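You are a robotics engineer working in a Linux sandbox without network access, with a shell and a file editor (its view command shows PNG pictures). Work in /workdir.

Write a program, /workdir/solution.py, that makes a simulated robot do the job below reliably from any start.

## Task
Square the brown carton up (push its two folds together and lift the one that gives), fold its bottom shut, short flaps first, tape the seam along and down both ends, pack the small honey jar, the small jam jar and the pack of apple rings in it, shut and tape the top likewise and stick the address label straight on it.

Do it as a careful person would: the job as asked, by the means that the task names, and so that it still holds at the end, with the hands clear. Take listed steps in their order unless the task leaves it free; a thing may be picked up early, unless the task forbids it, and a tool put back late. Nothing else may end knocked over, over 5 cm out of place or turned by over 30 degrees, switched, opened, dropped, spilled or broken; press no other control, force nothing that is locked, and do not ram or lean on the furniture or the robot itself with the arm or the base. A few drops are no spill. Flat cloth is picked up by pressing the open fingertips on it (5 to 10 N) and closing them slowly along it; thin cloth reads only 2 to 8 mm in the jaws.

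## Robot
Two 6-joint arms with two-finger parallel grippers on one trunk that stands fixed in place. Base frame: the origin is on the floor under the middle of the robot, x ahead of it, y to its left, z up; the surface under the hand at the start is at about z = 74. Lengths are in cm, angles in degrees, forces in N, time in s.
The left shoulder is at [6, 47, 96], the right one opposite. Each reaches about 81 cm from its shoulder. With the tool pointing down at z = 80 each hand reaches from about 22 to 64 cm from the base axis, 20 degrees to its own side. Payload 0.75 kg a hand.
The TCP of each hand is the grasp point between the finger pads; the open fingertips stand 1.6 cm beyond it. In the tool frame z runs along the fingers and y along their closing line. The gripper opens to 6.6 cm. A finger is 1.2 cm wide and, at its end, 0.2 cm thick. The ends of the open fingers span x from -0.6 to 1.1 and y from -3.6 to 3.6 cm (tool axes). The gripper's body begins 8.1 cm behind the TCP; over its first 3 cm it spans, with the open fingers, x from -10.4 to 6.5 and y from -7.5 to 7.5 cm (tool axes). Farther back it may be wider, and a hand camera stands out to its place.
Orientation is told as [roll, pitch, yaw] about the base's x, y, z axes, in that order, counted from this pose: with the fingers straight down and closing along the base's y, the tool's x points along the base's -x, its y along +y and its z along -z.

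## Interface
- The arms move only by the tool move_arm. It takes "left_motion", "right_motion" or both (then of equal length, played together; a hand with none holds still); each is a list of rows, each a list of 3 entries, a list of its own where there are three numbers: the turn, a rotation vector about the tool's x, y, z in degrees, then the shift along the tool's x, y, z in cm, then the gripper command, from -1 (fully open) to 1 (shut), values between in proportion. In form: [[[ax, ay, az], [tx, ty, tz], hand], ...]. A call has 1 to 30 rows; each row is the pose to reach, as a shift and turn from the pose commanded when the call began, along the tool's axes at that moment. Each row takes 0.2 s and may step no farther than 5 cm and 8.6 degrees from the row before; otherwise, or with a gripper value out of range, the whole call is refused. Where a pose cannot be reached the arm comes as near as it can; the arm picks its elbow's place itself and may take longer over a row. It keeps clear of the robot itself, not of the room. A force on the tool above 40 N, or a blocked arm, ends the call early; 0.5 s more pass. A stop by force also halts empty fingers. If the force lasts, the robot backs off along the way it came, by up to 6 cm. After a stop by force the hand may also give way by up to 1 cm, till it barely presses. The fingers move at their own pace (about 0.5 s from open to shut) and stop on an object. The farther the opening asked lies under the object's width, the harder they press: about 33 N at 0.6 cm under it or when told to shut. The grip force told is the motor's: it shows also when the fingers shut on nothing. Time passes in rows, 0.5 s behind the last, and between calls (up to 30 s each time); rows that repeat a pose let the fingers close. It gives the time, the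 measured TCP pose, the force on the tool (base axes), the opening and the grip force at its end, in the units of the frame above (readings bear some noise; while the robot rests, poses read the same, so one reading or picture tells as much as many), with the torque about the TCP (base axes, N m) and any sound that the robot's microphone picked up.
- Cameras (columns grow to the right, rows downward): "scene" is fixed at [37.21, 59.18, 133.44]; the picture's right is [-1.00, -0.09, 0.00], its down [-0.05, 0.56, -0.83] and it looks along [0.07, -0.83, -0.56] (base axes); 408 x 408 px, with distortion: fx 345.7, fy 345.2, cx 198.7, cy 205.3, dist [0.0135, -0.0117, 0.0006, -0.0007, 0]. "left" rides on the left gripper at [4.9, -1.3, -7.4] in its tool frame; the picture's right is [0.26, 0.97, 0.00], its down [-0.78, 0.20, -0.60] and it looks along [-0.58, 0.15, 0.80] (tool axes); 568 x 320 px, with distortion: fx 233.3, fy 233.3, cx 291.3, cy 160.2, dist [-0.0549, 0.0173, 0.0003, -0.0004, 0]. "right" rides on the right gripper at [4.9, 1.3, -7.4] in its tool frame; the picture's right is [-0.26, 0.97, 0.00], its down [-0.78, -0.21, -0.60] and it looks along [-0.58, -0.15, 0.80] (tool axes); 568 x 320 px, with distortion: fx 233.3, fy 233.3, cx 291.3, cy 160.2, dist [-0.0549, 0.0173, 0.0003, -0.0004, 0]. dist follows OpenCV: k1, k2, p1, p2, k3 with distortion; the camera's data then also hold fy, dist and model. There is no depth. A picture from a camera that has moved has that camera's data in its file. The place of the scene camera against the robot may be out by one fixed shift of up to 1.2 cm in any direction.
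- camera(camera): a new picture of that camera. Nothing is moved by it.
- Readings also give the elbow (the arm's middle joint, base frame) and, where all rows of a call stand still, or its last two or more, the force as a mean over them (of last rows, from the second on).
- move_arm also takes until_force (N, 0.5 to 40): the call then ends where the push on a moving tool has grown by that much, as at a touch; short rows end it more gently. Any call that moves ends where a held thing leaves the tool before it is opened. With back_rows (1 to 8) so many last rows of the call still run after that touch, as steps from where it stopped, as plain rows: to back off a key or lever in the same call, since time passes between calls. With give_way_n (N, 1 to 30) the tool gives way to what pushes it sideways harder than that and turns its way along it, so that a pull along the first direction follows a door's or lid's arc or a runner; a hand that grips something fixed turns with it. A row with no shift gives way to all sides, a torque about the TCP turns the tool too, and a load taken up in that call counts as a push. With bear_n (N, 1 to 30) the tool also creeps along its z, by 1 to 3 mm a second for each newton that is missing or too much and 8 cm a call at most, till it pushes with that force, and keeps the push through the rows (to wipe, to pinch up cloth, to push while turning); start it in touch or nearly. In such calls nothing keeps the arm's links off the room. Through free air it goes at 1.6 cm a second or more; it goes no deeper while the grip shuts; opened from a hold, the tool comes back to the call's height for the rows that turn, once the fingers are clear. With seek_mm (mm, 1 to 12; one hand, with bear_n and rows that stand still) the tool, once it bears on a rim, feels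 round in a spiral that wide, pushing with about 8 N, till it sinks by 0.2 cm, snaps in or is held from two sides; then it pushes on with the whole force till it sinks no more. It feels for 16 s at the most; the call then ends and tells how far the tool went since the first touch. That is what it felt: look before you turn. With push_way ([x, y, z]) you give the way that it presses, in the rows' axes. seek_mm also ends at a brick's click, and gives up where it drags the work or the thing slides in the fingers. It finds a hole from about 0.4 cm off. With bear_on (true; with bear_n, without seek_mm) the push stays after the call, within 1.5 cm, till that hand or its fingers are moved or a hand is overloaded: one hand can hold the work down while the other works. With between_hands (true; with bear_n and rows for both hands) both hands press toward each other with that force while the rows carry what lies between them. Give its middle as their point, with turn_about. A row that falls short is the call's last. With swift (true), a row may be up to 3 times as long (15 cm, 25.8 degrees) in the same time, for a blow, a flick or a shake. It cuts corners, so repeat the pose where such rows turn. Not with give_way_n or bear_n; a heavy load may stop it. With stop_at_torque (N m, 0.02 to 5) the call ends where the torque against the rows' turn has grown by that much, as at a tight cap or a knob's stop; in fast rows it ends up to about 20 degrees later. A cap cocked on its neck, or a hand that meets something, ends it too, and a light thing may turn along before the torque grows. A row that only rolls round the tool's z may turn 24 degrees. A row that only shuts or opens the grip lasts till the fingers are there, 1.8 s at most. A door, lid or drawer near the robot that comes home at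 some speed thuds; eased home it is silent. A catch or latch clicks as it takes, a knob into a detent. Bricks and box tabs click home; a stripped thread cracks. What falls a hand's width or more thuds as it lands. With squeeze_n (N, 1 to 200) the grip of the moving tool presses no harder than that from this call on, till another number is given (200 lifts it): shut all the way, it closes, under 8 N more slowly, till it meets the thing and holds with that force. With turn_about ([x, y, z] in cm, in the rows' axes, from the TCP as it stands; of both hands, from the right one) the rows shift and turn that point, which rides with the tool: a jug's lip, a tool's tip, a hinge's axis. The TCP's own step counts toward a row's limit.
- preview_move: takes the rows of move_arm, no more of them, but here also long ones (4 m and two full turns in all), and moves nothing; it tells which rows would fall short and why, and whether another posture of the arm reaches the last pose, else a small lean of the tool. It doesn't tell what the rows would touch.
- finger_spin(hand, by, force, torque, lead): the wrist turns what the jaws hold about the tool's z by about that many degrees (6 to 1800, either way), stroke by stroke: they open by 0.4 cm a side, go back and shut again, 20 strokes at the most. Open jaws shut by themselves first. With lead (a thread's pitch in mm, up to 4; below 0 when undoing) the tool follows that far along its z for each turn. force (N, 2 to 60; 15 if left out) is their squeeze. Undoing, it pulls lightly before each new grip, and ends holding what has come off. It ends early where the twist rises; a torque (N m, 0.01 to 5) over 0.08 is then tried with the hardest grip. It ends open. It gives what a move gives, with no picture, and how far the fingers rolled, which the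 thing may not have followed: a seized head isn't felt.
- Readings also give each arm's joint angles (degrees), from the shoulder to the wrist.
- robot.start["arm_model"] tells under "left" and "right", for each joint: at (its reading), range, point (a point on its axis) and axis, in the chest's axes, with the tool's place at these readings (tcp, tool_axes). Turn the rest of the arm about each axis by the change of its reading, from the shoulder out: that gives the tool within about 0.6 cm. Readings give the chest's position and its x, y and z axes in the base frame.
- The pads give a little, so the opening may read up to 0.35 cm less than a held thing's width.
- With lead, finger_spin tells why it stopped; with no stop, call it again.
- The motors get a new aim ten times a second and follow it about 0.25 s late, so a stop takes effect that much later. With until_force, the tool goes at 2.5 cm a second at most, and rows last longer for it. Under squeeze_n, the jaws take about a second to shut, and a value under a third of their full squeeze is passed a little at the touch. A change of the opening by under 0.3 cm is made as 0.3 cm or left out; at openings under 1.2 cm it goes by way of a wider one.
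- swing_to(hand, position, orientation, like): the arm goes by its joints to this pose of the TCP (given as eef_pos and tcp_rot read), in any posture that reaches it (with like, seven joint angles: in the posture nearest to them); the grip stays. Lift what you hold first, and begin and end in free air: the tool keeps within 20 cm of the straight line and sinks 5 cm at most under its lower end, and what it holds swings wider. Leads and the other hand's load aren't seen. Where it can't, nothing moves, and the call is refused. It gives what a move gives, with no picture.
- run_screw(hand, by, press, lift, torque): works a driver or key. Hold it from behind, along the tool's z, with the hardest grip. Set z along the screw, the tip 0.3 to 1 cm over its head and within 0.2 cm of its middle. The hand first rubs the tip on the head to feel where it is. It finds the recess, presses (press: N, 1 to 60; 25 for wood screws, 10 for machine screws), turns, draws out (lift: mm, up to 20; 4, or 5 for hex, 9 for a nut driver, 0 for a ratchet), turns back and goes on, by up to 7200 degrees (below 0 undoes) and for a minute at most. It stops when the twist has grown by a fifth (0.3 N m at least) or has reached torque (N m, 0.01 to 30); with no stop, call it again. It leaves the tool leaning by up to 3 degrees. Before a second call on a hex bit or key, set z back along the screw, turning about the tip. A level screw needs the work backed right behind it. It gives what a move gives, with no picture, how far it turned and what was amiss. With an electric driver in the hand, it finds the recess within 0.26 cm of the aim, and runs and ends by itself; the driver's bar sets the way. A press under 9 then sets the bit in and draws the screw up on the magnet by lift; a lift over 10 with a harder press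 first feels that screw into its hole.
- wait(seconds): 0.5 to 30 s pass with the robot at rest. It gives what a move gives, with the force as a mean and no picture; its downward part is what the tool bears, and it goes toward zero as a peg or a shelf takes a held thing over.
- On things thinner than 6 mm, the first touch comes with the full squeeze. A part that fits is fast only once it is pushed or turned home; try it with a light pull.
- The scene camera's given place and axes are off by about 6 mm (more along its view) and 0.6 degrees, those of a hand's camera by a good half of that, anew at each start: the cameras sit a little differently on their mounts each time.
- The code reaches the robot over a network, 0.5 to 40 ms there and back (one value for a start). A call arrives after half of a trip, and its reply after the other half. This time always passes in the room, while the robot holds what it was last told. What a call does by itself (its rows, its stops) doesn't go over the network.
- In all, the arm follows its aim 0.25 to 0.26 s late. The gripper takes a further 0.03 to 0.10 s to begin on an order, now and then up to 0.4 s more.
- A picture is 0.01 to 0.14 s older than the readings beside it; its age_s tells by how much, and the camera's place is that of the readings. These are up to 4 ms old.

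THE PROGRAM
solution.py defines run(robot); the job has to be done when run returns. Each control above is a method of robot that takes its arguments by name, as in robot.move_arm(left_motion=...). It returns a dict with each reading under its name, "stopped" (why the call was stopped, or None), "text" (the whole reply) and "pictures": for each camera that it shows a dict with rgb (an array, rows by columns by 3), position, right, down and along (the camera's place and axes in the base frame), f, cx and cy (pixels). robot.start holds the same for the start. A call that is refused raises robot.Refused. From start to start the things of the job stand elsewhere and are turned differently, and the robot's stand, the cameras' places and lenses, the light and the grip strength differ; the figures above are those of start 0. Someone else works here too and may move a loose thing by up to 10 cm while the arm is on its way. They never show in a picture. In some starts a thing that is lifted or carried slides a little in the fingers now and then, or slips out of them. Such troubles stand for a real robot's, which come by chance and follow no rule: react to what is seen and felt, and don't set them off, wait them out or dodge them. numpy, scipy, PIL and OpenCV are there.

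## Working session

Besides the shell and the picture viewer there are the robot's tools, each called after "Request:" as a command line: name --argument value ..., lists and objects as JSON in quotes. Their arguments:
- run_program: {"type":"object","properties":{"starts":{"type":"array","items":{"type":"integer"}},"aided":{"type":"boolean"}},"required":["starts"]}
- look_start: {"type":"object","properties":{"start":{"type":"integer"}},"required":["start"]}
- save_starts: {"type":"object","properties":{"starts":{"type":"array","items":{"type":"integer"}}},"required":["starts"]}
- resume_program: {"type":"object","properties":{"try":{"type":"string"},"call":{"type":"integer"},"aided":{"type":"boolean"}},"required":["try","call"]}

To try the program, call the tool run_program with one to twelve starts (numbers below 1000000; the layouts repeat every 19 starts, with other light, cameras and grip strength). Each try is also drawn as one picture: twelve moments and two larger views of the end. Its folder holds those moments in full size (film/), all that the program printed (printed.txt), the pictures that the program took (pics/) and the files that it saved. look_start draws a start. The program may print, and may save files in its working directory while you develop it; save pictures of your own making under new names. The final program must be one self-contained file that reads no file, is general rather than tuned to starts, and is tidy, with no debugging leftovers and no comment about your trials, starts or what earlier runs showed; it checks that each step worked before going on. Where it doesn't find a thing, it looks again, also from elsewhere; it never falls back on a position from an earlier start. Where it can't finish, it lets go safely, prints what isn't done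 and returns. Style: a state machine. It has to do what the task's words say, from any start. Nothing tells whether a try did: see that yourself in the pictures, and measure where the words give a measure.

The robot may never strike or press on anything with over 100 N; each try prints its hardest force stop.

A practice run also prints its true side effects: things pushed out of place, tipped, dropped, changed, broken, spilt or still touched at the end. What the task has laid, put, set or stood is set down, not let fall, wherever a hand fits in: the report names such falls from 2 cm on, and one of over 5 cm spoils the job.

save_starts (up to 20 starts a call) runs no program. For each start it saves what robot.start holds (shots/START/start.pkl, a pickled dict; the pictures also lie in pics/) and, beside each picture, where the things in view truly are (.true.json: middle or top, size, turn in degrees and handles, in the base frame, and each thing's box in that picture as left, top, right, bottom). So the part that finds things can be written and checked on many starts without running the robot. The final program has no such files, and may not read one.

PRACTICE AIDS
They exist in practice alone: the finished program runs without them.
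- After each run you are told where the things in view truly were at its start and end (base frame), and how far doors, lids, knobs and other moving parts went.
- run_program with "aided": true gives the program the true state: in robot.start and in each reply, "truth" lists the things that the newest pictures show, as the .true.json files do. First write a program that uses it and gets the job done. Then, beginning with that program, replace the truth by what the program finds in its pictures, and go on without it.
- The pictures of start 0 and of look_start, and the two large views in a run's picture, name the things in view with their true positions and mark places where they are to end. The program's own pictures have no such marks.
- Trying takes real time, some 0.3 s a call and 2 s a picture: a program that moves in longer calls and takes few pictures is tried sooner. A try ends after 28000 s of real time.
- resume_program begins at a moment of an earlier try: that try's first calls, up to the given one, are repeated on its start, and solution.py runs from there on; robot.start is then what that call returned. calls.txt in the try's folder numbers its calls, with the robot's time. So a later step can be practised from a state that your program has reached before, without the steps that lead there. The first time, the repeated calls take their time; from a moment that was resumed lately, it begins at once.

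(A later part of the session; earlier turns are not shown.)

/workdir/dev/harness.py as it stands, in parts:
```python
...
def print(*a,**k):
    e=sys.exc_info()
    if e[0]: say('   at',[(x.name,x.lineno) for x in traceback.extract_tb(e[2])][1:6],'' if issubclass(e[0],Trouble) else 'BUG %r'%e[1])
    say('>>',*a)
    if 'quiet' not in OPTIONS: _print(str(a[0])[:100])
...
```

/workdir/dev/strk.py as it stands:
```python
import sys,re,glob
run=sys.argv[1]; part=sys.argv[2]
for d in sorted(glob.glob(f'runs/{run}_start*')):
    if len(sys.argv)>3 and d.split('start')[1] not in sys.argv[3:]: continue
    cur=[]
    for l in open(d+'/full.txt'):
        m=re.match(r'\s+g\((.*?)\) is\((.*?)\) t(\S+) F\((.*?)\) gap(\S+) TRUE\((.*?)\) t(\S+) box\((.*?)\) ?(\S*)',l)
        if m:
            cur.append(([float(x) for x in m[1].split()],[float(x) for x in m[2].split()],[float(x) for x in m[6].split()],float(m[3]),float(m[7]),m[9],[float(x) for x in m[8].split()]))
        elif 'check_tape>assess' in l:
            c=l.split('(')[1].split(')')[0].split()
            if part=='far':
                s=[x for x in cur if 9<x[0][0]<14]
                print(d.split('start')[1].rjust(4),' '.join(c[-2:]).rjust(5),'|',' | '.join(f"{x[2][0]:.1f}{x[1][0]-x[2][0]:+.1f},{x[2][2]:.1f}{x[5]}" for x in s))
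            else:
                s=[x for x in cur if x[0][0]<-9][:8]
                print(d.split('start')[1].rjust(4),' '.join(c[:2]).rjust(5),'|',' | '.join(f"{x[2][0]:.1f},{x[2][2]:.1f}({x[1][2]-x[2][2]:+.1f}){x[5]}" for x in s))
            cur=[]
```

```bash
cd /workdir; cat dev/src/b_robot.py; sed -n 128,149p dev/src/a_geometry.py
```

```text
# ---------------------------------------------------------------- the robot

OPEN = 6.6
TIP = 1.6  # the fingertips' place beyond the TCP
DOWN = np.diag([-1.0, 1, -1])


class Trouble(Exception):
    """A step did not turn out as it should."""


class Stopped(Trouble):
    """A move was cut short."""


def tip(point, R):
    """The tool pose that puts the middle between the fingertips at a point."""
    return pose(point - R[:, 2] * TIP, R)


@functools.lru_cache(None)
def hand_points(gap=OPEN):
    """Points on the outside of the fingers, their rail, the camera, the housing and the wrist."""
    points = [grid([-2.3, 2.3], np.linspace(-7.5, 7.5, 9), [-8.1, -11]), grid([4.3, 6.6], [-2.6, 0, 2.6], [-7.7, -10.2]),
              grid([-3.5, 3.5], [-3, 3], [-13, -16, -20])]
    points += [grid([x], [-3, 0, 3], [z]) for x, z in ((-7, -12.5), (-8.7, -11.5), (-10.4, -10.5), (-13, -13), (-12, -15.5))]
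    for back in (0, 1, 2, 3, 4.5, 6, 7.4):
        points.append(grid(vec(-1, 0, 1) * (0.6 + 0.324 * back), vec(-1, 1) * (gap / 2 + 0.2 + 0.306 * back), [TIP - back]))
    return np.vstack(points)


def clearance(points, solids):
    """The least distance from the points to the solids, each a pose, half sizes and a radius around them."""
    places, halves, radii = (np.array(column) for column in zip(*solids))
    x, y, z = (abs(places[:, :3, i] @ points.T - (places[:, :3, i] * places[:, :3, 3]).sum(1)[:, None]) - halves[:, i, None] for i in range(3))
    inside = np.minimum(np.maximum(np.maximum(x, y), z), 0)
    return ((np.sqrt(sum(np.maximum(beyond, 0) ** 2 for beyond in (x, y, z))) + inside).min(1) - radii).min()


class Arm:
    """One arm: its kinematics, what its readings are off by and what it was last told."""

    UPPER, FORE, HAND, BEND = 30.585, 30.0, 19.972, 11.225
    FLANGE = ry(-90) @ DOWN
    LOW, HIGH = vec(-175, -104, 2, -175, -105, -175), vec(175, 70, 172, 175, 126, 175)
    SAG = vec(0, -1.03, -0.33, 0, 0, 0)  # by how much a command has to lead a joint: against weight,
    PLAY = vec(0.17, 1.0, 0.45, 0.28, 0.3, 0.22)  # against friction,
    STIFFNESS = vec(2.9, 4.3, 3.6, 1.15, 1.8, 0.38)  # and against a load (N m per degree)

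    def __init__(self, hand, reply):
        self.hand = hand
        self.shoulder = vec(6, 47 if hand == "left" else -47, 96)
        self.base = pose(self.shoulder)
        self.signs = vec(-1, 1, 1, -1, 1, -1) if hand == "left" else np.ones(6)
        self.offset = np.zeros(6)
        self.trend = np.zeros(6)
        self.jaws = OPEN
        self.read(reply)
        self.rest()

    def read(self, reply):
        turn = Rotation.from_euler("xyz", reply[f"{self.hand}_tcp_rot"], degrees=True).as_matrix()
        self.told = pose(reply[f"{self.hand}_eef_pos"], turn @ DOWN)
        self.reading = self.refined(self.told, np.delete(reply[f"{self.hand}_joint angles"], 2) * self.signs)
        self.gap = reply[f"{self.hand}_finger_gap"]

    def refined(self, told, reading):
        q = self.solve(self.base @ shifted(told, -self.shoulder), reading)
        return reading if abs(q - reading).max() > 3 else q

    def as_told(self, reading):
        """The tool pose that the robot itself reckons from these joint readings."""
        return self.chain(reading, pose(self.shoulder))[0]

    def rest(self):
        """Note that the arm is commanded to where it is."""
        self.command, self.goal, self.load = self.told, self.tool, np.zeros(6)

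    def settle(self):
        """Stay right here from now on, without leading the joints against their friction."""
        self.goal, self.trend = self.tool, np.zeros(6)

    @property
    def q(self):
        return self.reading + self.offset

    @property
    def tool(self):
        return self.forward(self.q)

    def chain(self, q, base=None):
        """The tool's pose, a point on each joint's axis, and these axes."""
        base = self.base if base is None else base
        waist = base[:3, :3] @ rz(q[0])
        elbow = base[:3, 3] + waist @ ry(q[1] + self.BEND) @ Z * self.UPPER
        fore = waist @ ry(q[1] + q[2] - 90)
        wrist = elbow + fore[:, 0] * self.FORE
        rolled = fore @ rx(q[3])
        bent = rolled @ ry(q[4])
        R = bent @ rx(q[5]) @ self.FLANGE
        return (pose(wrist + R[:, 2] * self.HAND, R), np.array([base[:3, 3]] * 2 + [elbow] + [wrist] * 3),
                np.array([waist[:, 2], waist[:, 1], waist[:, 1], fore[:, 0], rolled[:, 1], bent[:, 0]]))

    def forward(self, q):
        return self.chain(q)[0]

    def solve(self, M, near=None):
        """Joint angles for a tool pose; with near, those of the nearer wrist posture. Out of reach, the elbow overshoots."""
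        M = inverse(self.base) @ M
        d = M[:3, 3] - M[:3, 2] * self.HAND
        length = np.linalg.norm(d)
        span = min(max(length, 5), self.UPPER + self.FORE - 0.02)
        dip = np.degrees(np.arccos(d[2] / length))
        a, b = np.degrees(np.arccos([(m * m + span * span - n * n) / (2 * m * span)
                                     for m, n in ((self.UPPER, self.FORE), (self.FORE, self.UPPER))]))
        W = (rz(heading(d)) @ ry(dip + b - 90)).T @ M[:3, :3] @ self.FLANGE.T
        wrist = np.degrees([np.arctan2(W[1, 0], -W[2, 0]), np.arccos(min(max(W[0, 0], -1), 1)), np.arctan2(W[0, 1], W[0, 2])])
        q = vec(heading(d), dip - a - self.BEND, a + b + self.BEND - 4 * abs(length - span), *wrist)
        if near is None:
            return q
        return min((near + wrap(option - near) for option in (q, self.flipped(q))), key=lambda o: abs(o - near).sum())

    @staticmethod
    def flipped(q):
        return wrap(q * vec(1, 1, 1, 1, -1, 1) + vec(0, 0, 0, 180, 0, 180))

    def margin(self, q):
        """Degrees left to the nearest joint limit or to the stretched elbow."""
        return min((q - self.offset - self.LOW).min(), (self.HIGH - q + self.offset).min(), q[2] - 22)

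    def slack(self, M):
        """Degrees by which a pose lies within reach and away from the straight wrist."""
        q = self.solve(M)
        return min(self.margin(q * (1, 1, 1, 0, 1, 0)), q[4] - 6)

    def reach(self, M, near):
        """Joint angles within the limits for a tool pose; where need be, the tool leans about its fingertips."""
        q = self.solve(M, near)
        if self.margin(q) >= 1:
            return q

        def miss(q):
            N = self.forward(q)
            return np.r_[apply(N, Z * TIP) - apply(M, Z * TIP), to_rotvec(N[:3, :3].T @ M[:3, :3]) / 25]

        low, high = np.maximum(self.LOW + self.offset, vec(-999, -999, 22, -999, -999, -999)) + 1, self.HIGH + self.offset - 1
        best = least_squares(miss, np.clip(q, low + 0.01, high - 0.01), bounds=(low, high), xtol=1e-4)
        if np.linalg.norm(best.fun) > 1.3:
            raise Trouble(f"the {self.hand} hand does not reach {M[:3, 3].round()}")
        return best.x

    def posture(self, way):
        """The joint angles at the start of a way from which all of it is best followed."""
        first = self.solve(way[0])
        poses = [blend(A, B, s) for A, B in zip(way, way[1:]) for s in np.linspace(0, 1, int(distance(A, B)[1] / 25) + 3)[1:]]
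        options = []
        for start in (first, self.flipped(first)):
            joints = list(itertools.accumulate(poses, lambda q, M: self.solve(M, q), initial=start))
            least = min(self.margin(np.r_[0, 0, 90, q[3:]]) for q in joints)
            options.append((100 * min(least, 5) + 10 * min(least, 30) - abs(start - self.q).sum(), start))
        return self.reach(way[0], max(options, key=lambda option: option[0])[1])

    def between(self, A, B, near=None):
        """Evenly spaced joint angles from pose A to pose B, in those wrist postures that lie closest together."""
        a, b = self.solve(A, near), self.solve(B)
        pairs = itertools.product([a, self.flipped(a)] if near is None else [a], [b, self.flipped(b)])
        a, b = min(pairs, key=lambda pair: abs(pair[1] - pair[0]).sum() - 50 * sum(min(self.margin(q), 0) for q in pair))
        a, b = self.reach(A, a), self.reach(B, b)
        return np.linspace(a, b, int(abs(b - a).max() / 10) + 3)

    def glide_way(self, A, B):
        return [self.forward(q) for q in self.between(A, B)]

    def body(self, q, gap=OPEN):
        """Points on the hand and along the forearm."""
        M, joints, _ = self.chain(q)
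        fore = np.linspace(joints[3], joints[2], 6)
        return np.vstack([apply(M, hand_points(gap)), fore - 3.5 * Z, fore + 3 * Y, fore - 3 * Y])

    def commands(self, targets):
        """The poses to command so that the tool gets to each target's pose and exerts its load there."""
        q, trend, out = self.q, self.trend, []
        for M, load, _ in targets:
            new = self.reach(M, q)
            moving = abs(new - q) > 0.06
            trend, q = np.where(moving, np.sign(new - q), trend), np.where(moving, new, q)
            _, joints, axes = self.chain(new)
            torque = np.cross(axes, M[:3, 3] - joints) @ load[:3] / 100 + axes @ load[3:]
            lead = new - self.offset + self.SAG + self.PLAY * trend + torque / self.STIFFNESS
            out.append((self.as_told(np.clip(lead, self.LOW + 0.1, self.HIGH - 0.1)), trend))
        return out

    def stations(self, poses, loads, jaws):
        """A way as a list of (pose, load, opening) that begins with the present one; None keeps a value."""
        poses = np.reshape(self.goal if poses is None else poses, (-1, 4, 4))
        loads = np.atleast_2d(self.load if loads is None else np.asarray(loads, float))
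        loads = np.pad(loads, ((0, 0), (0, 6 - loads.shape[1])))
        openings = np.atleast_1d(self.jaws if jaws is None else jaws)
        first = (self.goal, self.load, self.jaws if len(openings) > 1 else openings[0])
        return [first] + [tuple(v[min(i, len(v) - 1)] for v in (poses, loads, openings)) for i in range(len(poses))]


class Rig:
    """Moves both arms by true tool poses and by the forces that the tools are to exert."""

    def __init__(self, robot):
        self.robot = robot
        self.arms = {hand: Arm(hand, robot.start) for hand in HANDS}
        self.heard = []

    def call(self, control, **arguments):
        try:
            reply = getattr(self.robot, control)(**arguments)
        except self.robot.Refused as refusal:
            raise Trouble(f"{control} was refused: {refusal}") from refusal
        for arm in self.arms.values():
            arm.read(reply)
        for line in reply["text"].splitlines():
            if line.startswith("heard:"):
                self.heard += [sound.strip() for sound in line[6:].split(",")]
        return reply

    def wait(self, seconds):
        self.call("wait", seconds=seconds)

    def swing(self, hand, q, splits=3):
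        """Go to a posture by the joints; a swing that is refused is made in halves."""
        arm = self.arms[hand]
        M = arm.as_told(q - arm.offset)
        turn = Rotation.from_matrix(M[:3, :3] @ DOWN).as_euler("xyz", degrees=True)
        try:
            reply = self.call("swing_to", hand=hand, position=M[:3, 3].tolist(), orientation=turn.tolist(),
                              like=np.insert((q - arm.offset) * arm.signs, 2, 0).tolist())
        except Trouble:
            if not splits:
                raise
            self.swing(hand, (arm.q + q) / 2, splits - 1)
            return self.swing(hand, q, splits - 1)
        arm.command, arm.goal, arm.load = M, arm.forward(q), np.zeros(6)
        if reply["stopped"]:
            arm.rest()
            raise Stopped(reply["stopped"])

    def go(self, hand, poses=None, force=None, jaws=None, **options):
        self.move({hand: (poses, force, jaws)}, **options)

    def glide(self, hand, M, **options):
        """Carry something to a pose so that the joints turn evenly. Rows cannot pass the straight wrist, a swing can."""
        arm = self.arms[hand]
        joints = arm.between(arm.goal, M, arm.q)
        straight = [i for i, q in enumerate(joints[:-1]) if abs(q[4]) < 14]
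        if straight:
            self.go(hand, [arm.forward(q) for q in joints[:max(straight[0], 1)]], turn=8, **options)
            joints = joints[straight[-1] + 1:]
            self.swing(hand, joints[0])
        self.go(hand, [arm.forward(q) for q in joints], turn=8, **options)

    def move(self, ways, step=2.5, turn=6.0, hold=0, insist=False, **options):
        """Play a way (poses, loads, openings) for one hand or for each, in rows of at most step and turn.

        With insist it goes on after a few stops, as the joints' friction alone can cause them.
        """
        stations = {hand: self.arms[hand].stations(*way) for hand, way in ways.items()}
        count = max(map(len, stations.values()))
        stations = {hand: way + way[-1:] * (count - len(way)) for hand, way in stations.items()}
        targets = {hand: [] for hand in ways}
        for i in range(1, count):
            pairs = {hand: way[i - 1:i + 1] for hand, way in stations.items()}
            rows = max(np.max(vec(*distance(a[0], b[0]), np.linalg.norm(b[1] - a[1]), 1) / (step, turn, 2, 1)) for a, b in pairs.values())
            for hand, (a, b) in pairs.items():
                targets[hand] += [(blend(a[0], b[0], s), a[1] + (b[1] - a[1]) * s, a[2] + (b[2] - a[2]) * s)
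                                  for s in np.linspace(0, 1, int(rows + 0.999) + 1)[1:]]
        targets = {hand: way + way[-1:] * hold for hand, way in targets.items()}
        for _ in range(6):
            done = self.play(targets, insist, options)
            if done is None:
                return
            targets = {hand: way[done:] for hand, way in targets.items()}
        raise Stopped("the move is cut short again and again")

    def play(self, targets, insist, options):
        """Send the targets as rows. Returns None, or the target to go on from after a harmless stop."""
        commands = {hand: self.arms[hand].commands(way) for hand, way in targets.items()}
        last, rows = {hand: self.arms[hand].command for hand in targets}, []
        for i in range(len(next(iter(targets.values())))):
            parts = max(np.max(vec(*distance(last[hand], commands[hand][i][0])) / (4.9, 8.4)) for hand in targets)
            for s in np.linspace(0, 1, int(parts) + 2)[1:]:
                rows.append((i, {hand: blend(last[hand], commands[hand][i][0], s) for hand in targets}))
            last = rows[-1][1]
        for first in range(0, len(rows), 30):
            batch, motions = rows[first:first + 30], {}
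            for hand in targets:
                steps = [(inverse(self.arms[hand].command) @ poses[hand], targets[hand][i][2]) for i, poses in batch]
                motions[f"{hand}_motion"] = [[to_rotvec(D[:3, :3]).tolist(), D[:3, 3].tolist(), float(1 - 2 * np.clip(jaws / OPEN, 0, 1))]
                                             for D, jaws in steps]
            reply = self.call("move_arm", **motions, **options)
            cut = reply["stopped"] or next((line for line in reply["text"].splitlines() if "hand out of reach" in line), None)
            row = re.search(r"stopped in row (\d+)", cut or "")
            i, poses = batch[min(int(row[1]), len(batch)) - 1 if row else -1]
            for hand in targets:
                arm = self.arms[hand]
                (arm.goal, arm.load, arm.jaws), arm.command, arm.trend = targets[hand][i], poses[hand], commands[hand][i][1]
                if cut:
                    arm.rest()
            empty = cut and all(targets[hand][i][2] > 0.5 for hand in targets if f"({hand} hand)" in cut)
            if cut and (empty if "left the tool" in cut else insist):
                return i
            if cut:
                raise Stopped(cut)
        return None

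    def free(self, hand, joints, solids, gap=OPEN):
        """The least clearance from the solids while the joints go straight from each posture to the next."""
        arm = self.arms[hand]
        between = [q for a, b in zip(joints, joints[1:]) for q in np.linspace(a, b, int(abs((b - a) * (3, 3, 2, 1, 1, 0.7)).max() / 9) + 2)]
        return min(clearance(arm.body(q, gap), solids) for q in between)

    def travel(self, hand, way, solids):
        """Swing through free air to the first pose of a way, in the posture that suits all of it."""
        arm = self.arms[hand]
        goal = arm.posture(way)
        inward = [vec(0, 0, 0), vec(0, 0, 8), vec(-3, 0, 16), vec(-6, arm.shoulder[1] / 5, 22), vec(-10, arm.shoulder[1] / 2.5, 25)]
        ends = [[q for q in (arm.solve(shifted(arm.forward(end), d), end) for d in inward) if arm.margin(q) > 0] or [end] for end in (arm.q, goal)]
        needed = min(3.0, *(clearance(arm.body(q), solids) - 0.3 for q in (arm.q, goal)))
        best = None
        for i, j in sorted(itertools.product(*(range(len(e)) for e in ends)), key=lambda pair: (max(pair), sum(pair))):
            joints = [arm.q, ends[0][i], ends[1][j], goal]
            room = self.free(hand, joints, solids)
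            if best is None or room > best[0]:
                best = room, joints
            if room >= needed:
                break
        for a, b in zip(best[1], best[1][1:]):
            if abs(b - a).max() > 0.01:
                for q in np.linspace(a, b, int(abs((b - a) * (1.5, 1.5, 1.5, 1, 1, 0.4)).max() / 75) + 2)[1:]:
                    self.swing(hand, q)



def grid(xs, ys, zs):
    return np.array(np.meshgrid(xs, ys, zs), float).reshape(3, -1).T


def best_of(candidates, cost, rooms, enough):
    """The candidate that leaves most room, counted up to enough, for the least cost; and that room.

    rooms(candidate) yields the room that is left in each respect.
    """
    best, best_room, best_value = None, -99.0, -np.inf
    for candidate in sorted(candidates, key=cost):
        room, price = enough, cost(candidate)
        if room - price <= best_value:
            break
        for value in rooms(candidate):
            room = min(room, value)
            if room - price <= best_value:
                break
        else:
            best, best_room, best_value = candidate, room, room - price
    return best, best_room
```

```bash
cd /workdir; sed -n 1,275p dev/src/c_vision.py
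```

```text
# ---------------------------------------------------------------- vision

def ramp(value, zero, one):
    return np.clip((value - zero) / (one - zero), 0, 1)


def camera_pose(data):
    left, _, right = np.linalg.svd(np.column_stack([data["right"], data["down"], data["along"]]))
    return pose(data["position"], left @ right)


class Picture:
    """An undistorted picture, with a map for each of the colours that the things have."""

    def __init__(self, eye, data, white=None):
        self.eye = eye
        self.K = np.array([[data["f"], 0, data["cx"]], [0, data.get("fy", data["f"]), data["cy"]], [0, 0, 1]])
        rgb = np.asarray(data["rgb"], np.float32)
        self.size = rgb.shape[1::-1]
        lens = np.asarray(data.get("dist", np.zeros(5)), float)
        u, v = cv2.initUndistortRectifyMap(self.K, lens, None, self.K, self.size, cv2.CV_32FC1)
        self.rgb = cv2.GaussianBlur(cv2.remap(rgb, u, v, cv2.INTER_LINEAR, borderMode=cv2.BORDER_REPLICATE), (0, 0), 0.7)
        self.told = self.pose = camera_pose(data)
        self.reading = None
        self.white = self.table_colour(white)
        self.maps = self.colour_maps()

    def table_colour(self, known):
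        """The pale table gives the white balance; without enough of it in view only the exposure is renewed."""
        pixels, seen = self.project(grid(np.arange(30, 62), np.arange(-50, 40), [TABLE]))
        found = self.sample(self.rgb, pixels[seen][None])[0] if seen.any() else np.zeros((0, 3))
        if known is None:
            found = found[found.max(1) < 252]
            return np.median(found[found.min(1) >= 0.85 * np.percentile(found.min(1), 85)], axis=0)
        tint = known / known.mean()
        found = found / tint
        pale = found.mean(1)[(np.ptp(found, axis=1) < 0.12 * found.mean(1)) & (found.mean(1) > 70)]
        return tint * (np.percentile(pale, 65) if len(pale) > 40 else np.percentile(self.rgb, 95))

    def colour_maps(self):
        light = np.log(self.rgb / self.white + 0.02)
        red, yellow = light[..., 0] - light[..., 1], light[..., 1] - light[..., 2]
        level = np.exp(light).max(2)
        vivid = np.hypot(red, yellow)
        hue = np.degrees(np.arctan2(yellow, red))
        lit = ramp(level, 0.10, 0.18)
        dark = np.maximum(1 - lit, ramp(level, 0.50, 0.40) * ramp(vivid, 0.24, 0.16))
        bright = ramp(level, 1.04, 1.10) * ramp(yellow, -0.08, -0.03)
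        warm = lit * ramp(hue, 20, 32) * ramp(hue, 82, 72)
        maps = {
            "dark": dark,
            "slate": ramp(level, 0.68, 0.55) * np.maximum(dark, ramp(yellow, 0.08, 0.0) * ramp(vivid, 0.4, 0.3)),
            "card": warm * ramp(vivid, 0.17, 0.32),
            "orange": warm * ramp(vivid, 0.40, 0.60),
            "red": lit * ramp(red, 0.30, 0.50) * ramp(hue, 30, 18),
            "yellow": lit * ramp(yellow, 0.45, 0.70) * ramp(hue, 62, 70) * ramp(hue, 100, 92),
            "green": lit * ramp(red, -0.08, -0.20) * ramp(yellow, 0.10, 0.30),
            "blue": lit * ramp(red, -0.10, -0.25) * ramp(yellow, -0.10, -0.22),
            "cream": ramp(red, 0.10, 0.05) * ramp(yellow, 0.5, 0.4) * np.maximum(ramp(level, 0.45, 0.6) * ramp(yellow, 0.08, 0.15), bright),
            "pale": ramp(level, 0.40, 0.55) * ramp(vivid, 0.28, 0.16),
        }
        maps["paper"] = maps["pale"]
        return {name: (values * 255).astype(np.uint8) for name, values in maps.items()}

    def share(self, colour, pixels):
        """How much the picture has of a colour at some pixels, from 0 to 1."""
        return self.sample(self.maps[colour], pixels) / 255

    def project(self, points, camera=None):
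        """Pixels of the points, and which of them lie in the picture."""
        local = apply(inverse(self.pose if camera is None else camera), points)
        pixels = local[..., :2] / np.maximum(local[..., 2:], 0.1) * self.K[[0, 1], [0, 1]] + self.K[:2, 2]
        return pixels, (local[..., 2] > 1) & (pixels > 3).all(-1) & (pixels < vec(*self.size) - 4).all(-1)

    def rays(self, pixels):
        flat = (pixels - self.K[:2, 2]) / self.K[[0, 1], [0, 1]]
        return np.column_stack([flat, np.ones(len(flat))]) @ self.pose[:3, :3].T

    @staticmethod
    def sample(image, pixels):
        pixels = np.clip(pixels, -9, 9999).astype(np.float32)
        return cv2.remap(image, pixels[..., 0], pixels[..., 1], cv2.INTER_LINEAR, borderMode=cv2.BORDER_REPLICATE)


class Prism:
    """A convex part of a thing: an outline drawn out along z, with sample points on its edges."""

    def __init__(self, outline, low, high, colour, spacing=0.6):
        self.colour = colour
        outline = np.asarray(outline, float)
        lower, upper = [np.column_stack([outline, np.full(len(outline), z)]) for z in (low, high)]
        sides = np.cross(np.roll(lower, -1, 0) - lower, Z)
        self.normals = np.vstack([sides / np.linalg.norm(sides, axis=1)[:, None], Z, -Z])
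        self.offsets = np.r_[(self.normals[:-2] * lower).sum(1), high, -low]
        points, tangents = [], []
        for a, b in zip(np.vstack([lower, upper, lower]), np.vstack([np.roll(lower, -1, 0), np.roll(upper, -1, 0), upper])):
            count = round(np.linalg.norm(b - a) / spacing + 0.1 * (len(outline) > 4))
            if count > 1 or len(outline) > 4:
                count = max(count, 1)
                points += [a + (b - a) * (i + 0.5) / count for i in range(count)]
                tangents += [unit(b - a)] * count
        self.points, self.tangents = np.array(points), np.array(tangents)

    def depth(self, place, origin, rays):
        """How far along each ray the part begins; infinite where the ray misses it."""
        normals = self.normals @ place[:3, :3].T
        room = self.offsets + normals @ (place[:3, 3] - origin)
        slope = rays @ normals.T
        with np.errstate(divide="ignore", invalid="ignore"):
            reach = room / slope
        enter = np.where(slope < 0, reach, 0).max(1)
        leave = np.where(slope > 0, reach, np.inf).min(1)
        return np.where(enter < leave, enter, np.inf)


def block(xs, ys, zs, colour, spacing=0.6):
    return Prism([(xs[0], ys[0]), (xs[1], ys[0]), (xs[1], ys[1]), (xs[0], ys[1])], *zs, colour, spacing)


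def drum(x, y, radius, zs, colour):
    return Prism([(x + radius * cos(a), y + radius * sin(a)) for a in range(0, 360, 12)], *zs, colour)


def outline_points(picture, parts, places):
    """The edge samples at which this picture should show one colour of the thing ending.

    Returns for each its part, its place on that part, its pixel, the outward normal and the pixels per cm there.
    """
    owner = np.concatenate([np.full(len(part.points), i) for i, part in enumerate(parts)])
    local = np.vstack([part.points for part in parts])
    world = np.vstack([apply(M, part.points) for part, M in zip(parts, places)])
    along = np.vstack([part.tangents @ M[:3, :3].T for part, M in zip(parts, places)])
    pixels, seen = picture.project(world)
    way = picture.project(world + 0.05 * along)[0] - pixels
    length = np.linalg.norm(way, axis=1)
    own = apply(inverse(picture.pose), world)[:, 2]
    seen &= length > 0.2 * 0.05 * picture.K[0, 0] / np.maximum(own, 1)
    owner, local, pixels, own = owner[seen], local[seen], pixels[seen], own[seen]
    normal = (way[seen] / length[seen, None]) @ vec([0, 1], [-1, 0])
    colours = np.array([part.colour for part in parts] + [""])

    def front(offset):
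        rays = picture.rays(pixels + offset)
        depths = np.array([part.depth(M, picture.pose[:3, 3], rays) for part, M in zip(parts, places)])
        return np.where(np.isfinite(depths.min(0)), depths.argmin(0), -1), depths.min(0)

    (a, depth_a), (b, depth_b) = front(-0.3 * normal), front(0.3 * normal)
    flip = (b == owner) & (a != owner)
    normal[flip] *= -1
    inner, outer = np.where(flip, b, a), np.where(flip, a, b)
    keep = (inner == owner) & (colours[outer] != colours[inner]) & (np.minimum(depth_a, depth_b) > own - 1.2)
    keep &= (colours[owner] != "hidden") & (colours[outer] != "hidden")
    return owner[keep], local[keep], pixels[keep], normal[keep], picture.K[0, 0] / own[keep]


def match_edges(picture, colour, pixels, normals, reach):
    """Along each normal: where the colour ends, how clearly it does, and whether that spot is open to view."""
    steps = np.arange(-reach - 4, reach + 4.1, 0.5)
    lines = pixels[:, None] + normals[:, None] * steps[:, None]
    rgb = np.log(picture.sample(picture.rgb, lines) + 20)
    change = np.zeros(lines.shape[:2])
    change[:, 1:-1] = np.linalg.norm(rgb[:, 2:] - rgb[:, :-2], axis=2)
    dark = picture.share("dark", lines)
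    outside = (lines < 1).any(2) | (lines > vec(*picture.size) - 2).any(2)

    def side(values, way):
        return np.mean([np.roll(values, -way * k, 1) for k in (3, 4, 5, 6)], axis=0)

    own = picture.share(colour, lines)
    score = (side(own, -1) - side(own, 1)) * (0.7 + 0.3 * np.minimum(change / 0.08, 1))
    if colour in ("pale", "paper", "cream"):
        light = np.maximum(picture.share("pale", lines), own)
        score = np.maximum(score, side(light, -1) * np.minimum(change / 0.08, 0.8))
    blocked = outside * 1.0 if colour in ("paper", "slate") else np.maximum(dark, outside)
    free = 1 - np.maximum(side(blocked, 1), side(blocked, -1))
    score = score * free * (abs(steps) <= reach)
    best = (score * (1 - 0.3 * (steps / reach) ** 2)).argmax(1)
    rows = np.arange(len(best))[:, None]
    near = np.clip(best[:, None] + np.arange(-3, 4), 0, len(steps) - 1)
    weight = np.maximum(change[rows, near] - 0.6 * change[rows, near].max(1, keepdims=True), 1e-9)
    offset = (weight * steps[near]).sum(1) / weight.sum(1)
    return offset, np.minimum(score[rows[:, 0], best], 1), free[:, len(steps) // 2] > 0.7


def find_edges(picture, parts, places, reach):
    owner, local, pixels, normals, scale = outline_points(picture, parts, places)
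    offset, clarity, open_view = np.zeros(len(owner)), np.zeros(len(owner)), np.zeros(len(owner), bool)
    for colour in {parts[i].colour for i in owner}:
        chosen = np.array([parts[i].colour == colour for i in owner])
        offset[chosen], clarity[chosen], open_view[chosen] = match_edges(picture, colour, pixels[chosen], normals[chosen], reach)
    return dict(owner=owner, local=local, normals=normals, target=pixels + normals * offset[:, None],
                offset=offset, clarity=clarity, open_view=open_view, found=(clarity > 0.3) & (abs(offset) < np.maximum(2, 0.2 * scale)))


def fit(parts, model, start, spread, pictures, cameras=None, reaches=(14, 9, 6, 4, 3, 3)):
    """Bring a model's outline onto the pictures.

    model(x) gives the parts' poses and cameras(x) those of the pictures; start and spread are the prior
    for x. Returns x, its uncertainty and, for each picture, how many of the outline's samples were found
    and how many were open to view.
    """
    x, prior = np.array(start, float), np.diag(1 / np.square(spread))
    cameras = cameras or (lambda x: [picture.pose for picture in pictures])

    def misses(x, edges):
        places, out = np.array(model(x)), []
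        for picture, camera, e in zip(pictures, cameras(x), edges):
            M = places[e["owner"]]
            world = np.einsum("nij,nj->ni", M[:, :3, :3], e["local"]) + M[:, :3, 3]
            out.append(((picture.project(world, camera)[0] - e["target"]) * e["normals"]).sum(1))
        return np.concatenate(out)

    def look(reach):
        for picture, camera in zip(pictures, cameras(x)):
            picture.pose = camera
        return [find_edges(picture, parts, model(x), reach) for picture in pictures]

    for reach in reaches:
        edges = look(reach)
        trust = ramp(np.concatenate([e["clarity"] for e in edges]), 0.25, 0.6)
        miss = misses(x, edges)
        slopes = np.column_stack([(misses(x + 0.01 * d, edges) - miss) / 0.01 for d in np.eye(len(x))])
        step = np.zeros(len(x))
        for scale in np.maximum(vec(1, 0.6, 0.35, 0.25) * reach, 0.8):
            weight = trust / (1 + ((miss + slopes @ step) / scale) ** 2) ** 2 / max(2.0, reach / 2) ** 2
            information = slopes.T @ (slopes * weight[:, None]) + prior
            step = -np.linalg.solve(information, slopes.T @ (weight * miss) + prior @ (x - start))
        x += step
    support = [(e["found"].sum(), e["open_view"].sum()) for e in look(reaches[-1])]
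    return x, np.sqrt(np.diag(np.linalg.inv(information))), np.array(support)


def likeness(picture, parts, places, shifts):
    """How well the picture's colours suit a thing, from -1 to 1, for each of some small shifts of it."""
    corners = np.vstack([apply(M, part.points) for part, M in zip(parts, places)])
    pixels, seen = picture.project(corners)
    own = apply(inverse(picture.pose), corners)[:, 2]
    if seen.mean() < 0.2 or own.min() < 3:
        return np.zeros(len(shifts))
    low, high = pixels.min(0), pixels.max(0)
    columns, rows = np.linspace(low - (high - low) * 0.12, high + (high - low) * 0.12, 22).T
    rays = picture.rays(grid(columns, rows, [0])[:, :2])
    depths = np.array([part.depth(M, picture.pose[:3, 3], rays) for part, M in zip(parts, places)])
    hit = np.isfinite(depths.min(0))
    colours = np.where(hit, np.array([part.colour for part in parts])[depths.argmin(0)], "")
    points = picture.pose[:3, 3] + rays * np.where(hit, depths.min(0), own.mean())[:, None]
    pixels, seen = picture.project(points + shifts[:, None])
    dark, scores, weights = picture.share("dark", pixels), [], []
    for colour in set(colours) - {"", "hidden"}:
        inside = colours == colour
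        ring = (cv2.dilate(inside.reshape(22, 22).astype(np.uint8), np.ones((5, 5))).ravel() > 0) & ~hit
        value = picture.share(colour, pixels) * seen
        against = np.maximum(1 - value - dark, 0) * seen
        scores.append((value - 0.3 * against)[:, inside].mean(1) - (value[:, ring].mean(1) if ring.any() else 0))
        weights.append(np.sqrt(inside.sum()))
    return np.average(scores, axis=0, weights=weights) if scores else np.zeros(len(shifts))


def search(parts, model, zone, yaws, pictures, count=3):
    """The few unlike places (x, y, yaw) in a zone of the table at which the pictures best show a thing."""
    shifts = grid(np.arange(-4.5, 5, 1.5), np.arange(-4.5, 5, 1.5), [0])
    tiles = grid(*(np.arange(low + 5, high + 4, 10.5) for low, high in zone), yaws)
    scores = [sum(likeness(picture, parts, model(tile), shifts) for picture in pictures) for tile in tiles]
    scores, places, found = np.ravel(scores), (tiles[:, None] + shifts).reshape(-1, 3), []
    while len(found) < count and scores.max() > -99:
        found.append(places[scores.argmax()])
        scores[(np.linalg.norm(places[:, :2] - found[-1][:2], axis=1) < 4) & (abs(wrap(places[:, 2] - found[-1][2])) < 25)] = -99
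    return found


class Eyes:
    """Takes pictures, and knows what the joints' readings and the cameras' told places are off by."""

    JOINTS, BASE, MOUNT = (0.8, 0.7, 0.7, 3, 1.8, 3), (0.8, 0.8, 0.3, 0.4, 0.4, 0.01), (0.3, 0.3, 0.8, 0.4, 0.4, 0.4)
    SPREAD = vec(JOINTS, BASE, MOUNT, JOINTS, BASE, MOUNT, (1.2, 1.2, 1.8, 0.9, 0.9, 0.9))
```

```bash
cd /workdir; cat >> dev/strk.py <<'E'
E
python3 - <<'E'
import re,glob
for d in sorted(glob.glob('/workdir/runs/084_start*')):
    cur=[]
    for l in open(d+'/full.txt'):
        m=re.match(r'\s+g\((.*?)\) is\((.*?)\) t(\S+) F\((.*?)\) gap(\S+) TRUE\((.*?)\) t(\S+) box\((.*?)\) ?(\S*)',l)
        if m: cur.append(([float(x) for x in m[1].split()],[float(x) for x in m[2].split()],[float(x) for x in m[6].split()],[float(x) for x in m[8].split()]))
        elif 'check_tape>assess' in l:
            def at(u,z,k=0): return [x for x in cur if x[0][:2]==[u,z]][k]
            a,t,b,c,e,f=at(11.5,-2.1,-1),at(2,1.5),at(-4,1.5),at(-11.4,.7),at(-11.5,-2),at(-11.5,-4.6)
            print(d.split('start')[1].rjust(4),'far u %.1f err %+.1f | top z %.1f %.1f | near c: u %.1f err %+.1f zerr %+.1f| e: u %.1f err %+.1f | w %.1f %.1f %.1f box'%(a[1][0],a[1][0]-a[2][0],t[1][2],b[1][2],c[1][0],c[1][0]-c[2][0],c[1][2]-c[2][2],e[1][0],e[1][0]-e[2][0],a[2][1],b[2][1],e[2][1]),a[3],e[3])
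            cur=[]
E
```

```text
  17 far u 11.3 err -0.2 | top z 0.9 1.0 | near c: u -11.0 err +0.6 zerr +0.4| e: u -10.5 err +0.9 | w -0.2 -0.6 -1.0 box [-0.0, -0.0, 0.0, 0.2] [-0.1, 0.5, 0.0, -0.4]
  17 far u 11.2 err -0.3 | top z 0.8 0.9 | near c: u -10.8 err +0.7 zerr +0.4| e: u -10.5 err +1.0 | w -0.0 -0.6 -0.4 box [-0.1, 0.1, -0.0, -0.1] [-0.1, 0.1, -0.0, -0.1]
  29 far u 11.4 err -0.1 | top z 1.2 1.2 | near c: u -11.4 err +0.1 zerr +0.0| e: u -11.0 err +0.5 | w -0.1 -0.4 -0.2 box [-0.2, 0.0, -0.0, 0.4] [-0.2, 0.4, 0.0, 0.5]
  29 far u 11.3 err -0.2 | top z 1.1 1.1 | near c: u -11.3 err +0.2 zerr +0.2| e: u -11.3 err +0.1 | w -0.2 -0.6 -0.2 box [-0.2, 0.1, 0.0, 0.1] [-0.2, 0.1, 0.0, 0.1]
 303 far u 11.2 err -0.2 | top z 1.0 1.0 | near c: u -11.2 err +0.3 zerr +0.2| e: u -10.8 err +0.7 | w 0.2 -0.7 -0.6 box [-0.1, -0.1, 0.0, -0.3] [-0.2, 0.0, 0.0, -0.5]
 303 far u 11.1 err -0.4 | top z 0.9 1.0 | near c: u -11.2 err +0.4 zerr +0.3| e: u -10.7 err +0.8 | w -0.0 -0.7 -0.0 box [-0.2, -0.0, -0.0, -0.1] [-0.2, -0.0, -0.0, -0.1]
 304 far u 11.3 err -0.2 | top z 1.0 1.0 | near c: u -11.3 err +0.2 zerr -0.2| e: u -11.0 err +0.5 | w -0.0 -0.3 0.4 box [-0.0, 0.0, -0.1, 0.6] [-0.1, -0.1, -0.1, 0.1]
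 307 far u 10.8 err -0.7 | top z 0.8 0.7 | near c: u -11.4 err +0.1 zerr -0.4| e: u -10.8 err +0.6 | w 0.5 -0.2 0.0 box [-0.3, -0.1, -0.0, -0.3] [-0.3, -0.2, -0.0, -0.2]
 307 far u 11.0 err -0.5 | top z 0.8 0.8 | near c: u -11.2 err +0.3 zerr -0.4| e: u -10.7 err +0.0 | w 0.1 -0.4 0.5 box [-0.2, 0.0, -0.0, -0.1] [-0.2, 0.0, -0.0, -0.1]
 307 far u 11.0 err -0.5 | top z 0.9 0.8 | near c: u -11.2 err +0.2 zerr -0.4| e: u -10.9 err +0.6 | w -0.1 -0.7 0.1 box [-0.2, 0.0, -0.0, 0.0] [-0.2, 0.0, -0.0, 0.0]
 309 far u 11.3 err -0.3 | top z 1.1 1.0 | near c: u -11.5 err +0.0 zerr +0.0| e: u -11.3 err +0.3 | w 0.5 0.2 -0.1 box [-0.1, -0.0, -0.1, 0.2] [-0.2, -0.1, -0.1, -0.5]
 309 far u 11.3 err -0.2 | top z 1.0 1.0 | near c: u -11.5 err -0.1 zerr -0.2| e: u -11.1 err +0.3 | w 0.2 -0.2 -0.0 box [-0.1, 0.0, -0.1, 0.0] [-0.1, 0.0, -0.1, 0.0]
 310 far u 10.9 err -0.6 | top z 0.7 0.7 | near c: u -11.0 err +0.6 zerr -0.2| e: u -10.8 err +0.6 | w -0.8 -1.4 -0.6 box [-0.2, -0.1, -0.0, 0.1] [-0.2, 0.1, -0.0, -0.1]
 310 far u 10.9 err -0.7 | top z 0.7 0.7 | near c: u -11.1 err +0.5 zerr -0.1| e: u -10.8 err +0.6 | w -0.7 -0.8 -0.4 box [-0.2, 0.1, -0.1, 0.1] [-0.4, -0.1, -0.0, -0.9]
 310 far u 11.0 err -0.5 | top z 0.7 0.7 | near c: u -10.9 err +0.6 zerr -0.1| e: u -10.7 err +0.8 | w -0.8 -1.0 -0.6 box [-0.1, -0.0, -0.0, -0.1] [-0.1, -0.0, -0.0, -0.0]
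 310 far u 10.9 err -0.6 | top z 0.7 0.7 | near c: u -10.9 err +0.6 zerr +0.0| e: u -10.8 err +0.6 | w -0.6 -1.0 -0.7 box [-0.2, 0.0, -0.0, -0.2] [-0.2, -0.0, -0.0, -0.3]
 311 far u 11.2 err -0.3 | top z 0.9 0.9 | near c: u -11.0 err +0.5 zerr -0.1| e: u -10.8 err +0.7 | w 0.1 -0.1 -0.1 box [-0.1, -0.0, 0.1, -0.1] [-0.1, 0.1, 0.1, -0.4]
 311 far u 11.0 err -0.4 | top z 0.8 0.8 | near c: u -11.1 err +0.5 zerr -0.1| e: u -10.8 err +0.7 | w -0.3 -0.7 -0.4 box [-0.2, 0.1, -0.0, -0.1] [-0.2, 0.1, -0.0, -0.1]
 312 far u 11.3 err -0.2 | top z 1.0 1.0 | near c: u -11.3 err +0.3 zerr +0.2| e: u -11.1 err +0.3 | w -0.2 -0.3 -0.4 box [-0.1, -0.0, -0.1, 0.4] [-0.2, 0.1, -0.1, -0.5]
 312 far u 11.2 err -0.3 | top z 1.0 1.0 | near c: u -11.1 err +0.3 zerr +0.1| e: u -11.0 err +0.5 | w 0.2 -0.6 -0.4 box [-0.1, -0.0, -0.0, -0.1] [-0.1, -0.0, -0.0, 0.1]
 313 far u 11.2 err -0.3 | top z 0.8 0.8 | near c: u -11.1 err +0.4 zerr -0.3| e: u -10.8 err +0.7 | w -0.2 -0.8 -0.2 box [-0.1, -0.1, -0.0, 0.1] [-0.1, 0.2, -0.0, 0.1]
 313 far u 11.3 err -0.2 | top z 0.9 0.9 | near c: u -11.0 err +0.4 zerr -0.2| e: u -10.9 err +0.6 | w -0.2 -0.7 -0.3 box [-0.1, -0.0, 0.1, -0.1] [-0.1, -0.0, 0.1, -0.0]
 314 far u 11.1 err -0.5 | top z 0.9 1.0 | near c: u -11.1 err +0.5 zerr +0.0| e: u -10.9 err +0.6 | w -0.1 -1.1 -0.7 box [-0.1, -0.0, -0.0, 0.3] [-0.1, 0.2, -0.0, 0.5]
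 314 far u 11.1 err -0.4 | top z 0.9 0.9 | near c: u -11.1 err +0.4 zerr +0.0| e: u -10.9 err +0.5 | w -0.3 -0.7 -0.6 box [-0.1, -0.0, -0.0, 0.0] [-0.1, -0.0, -0.0, -0.0]
```

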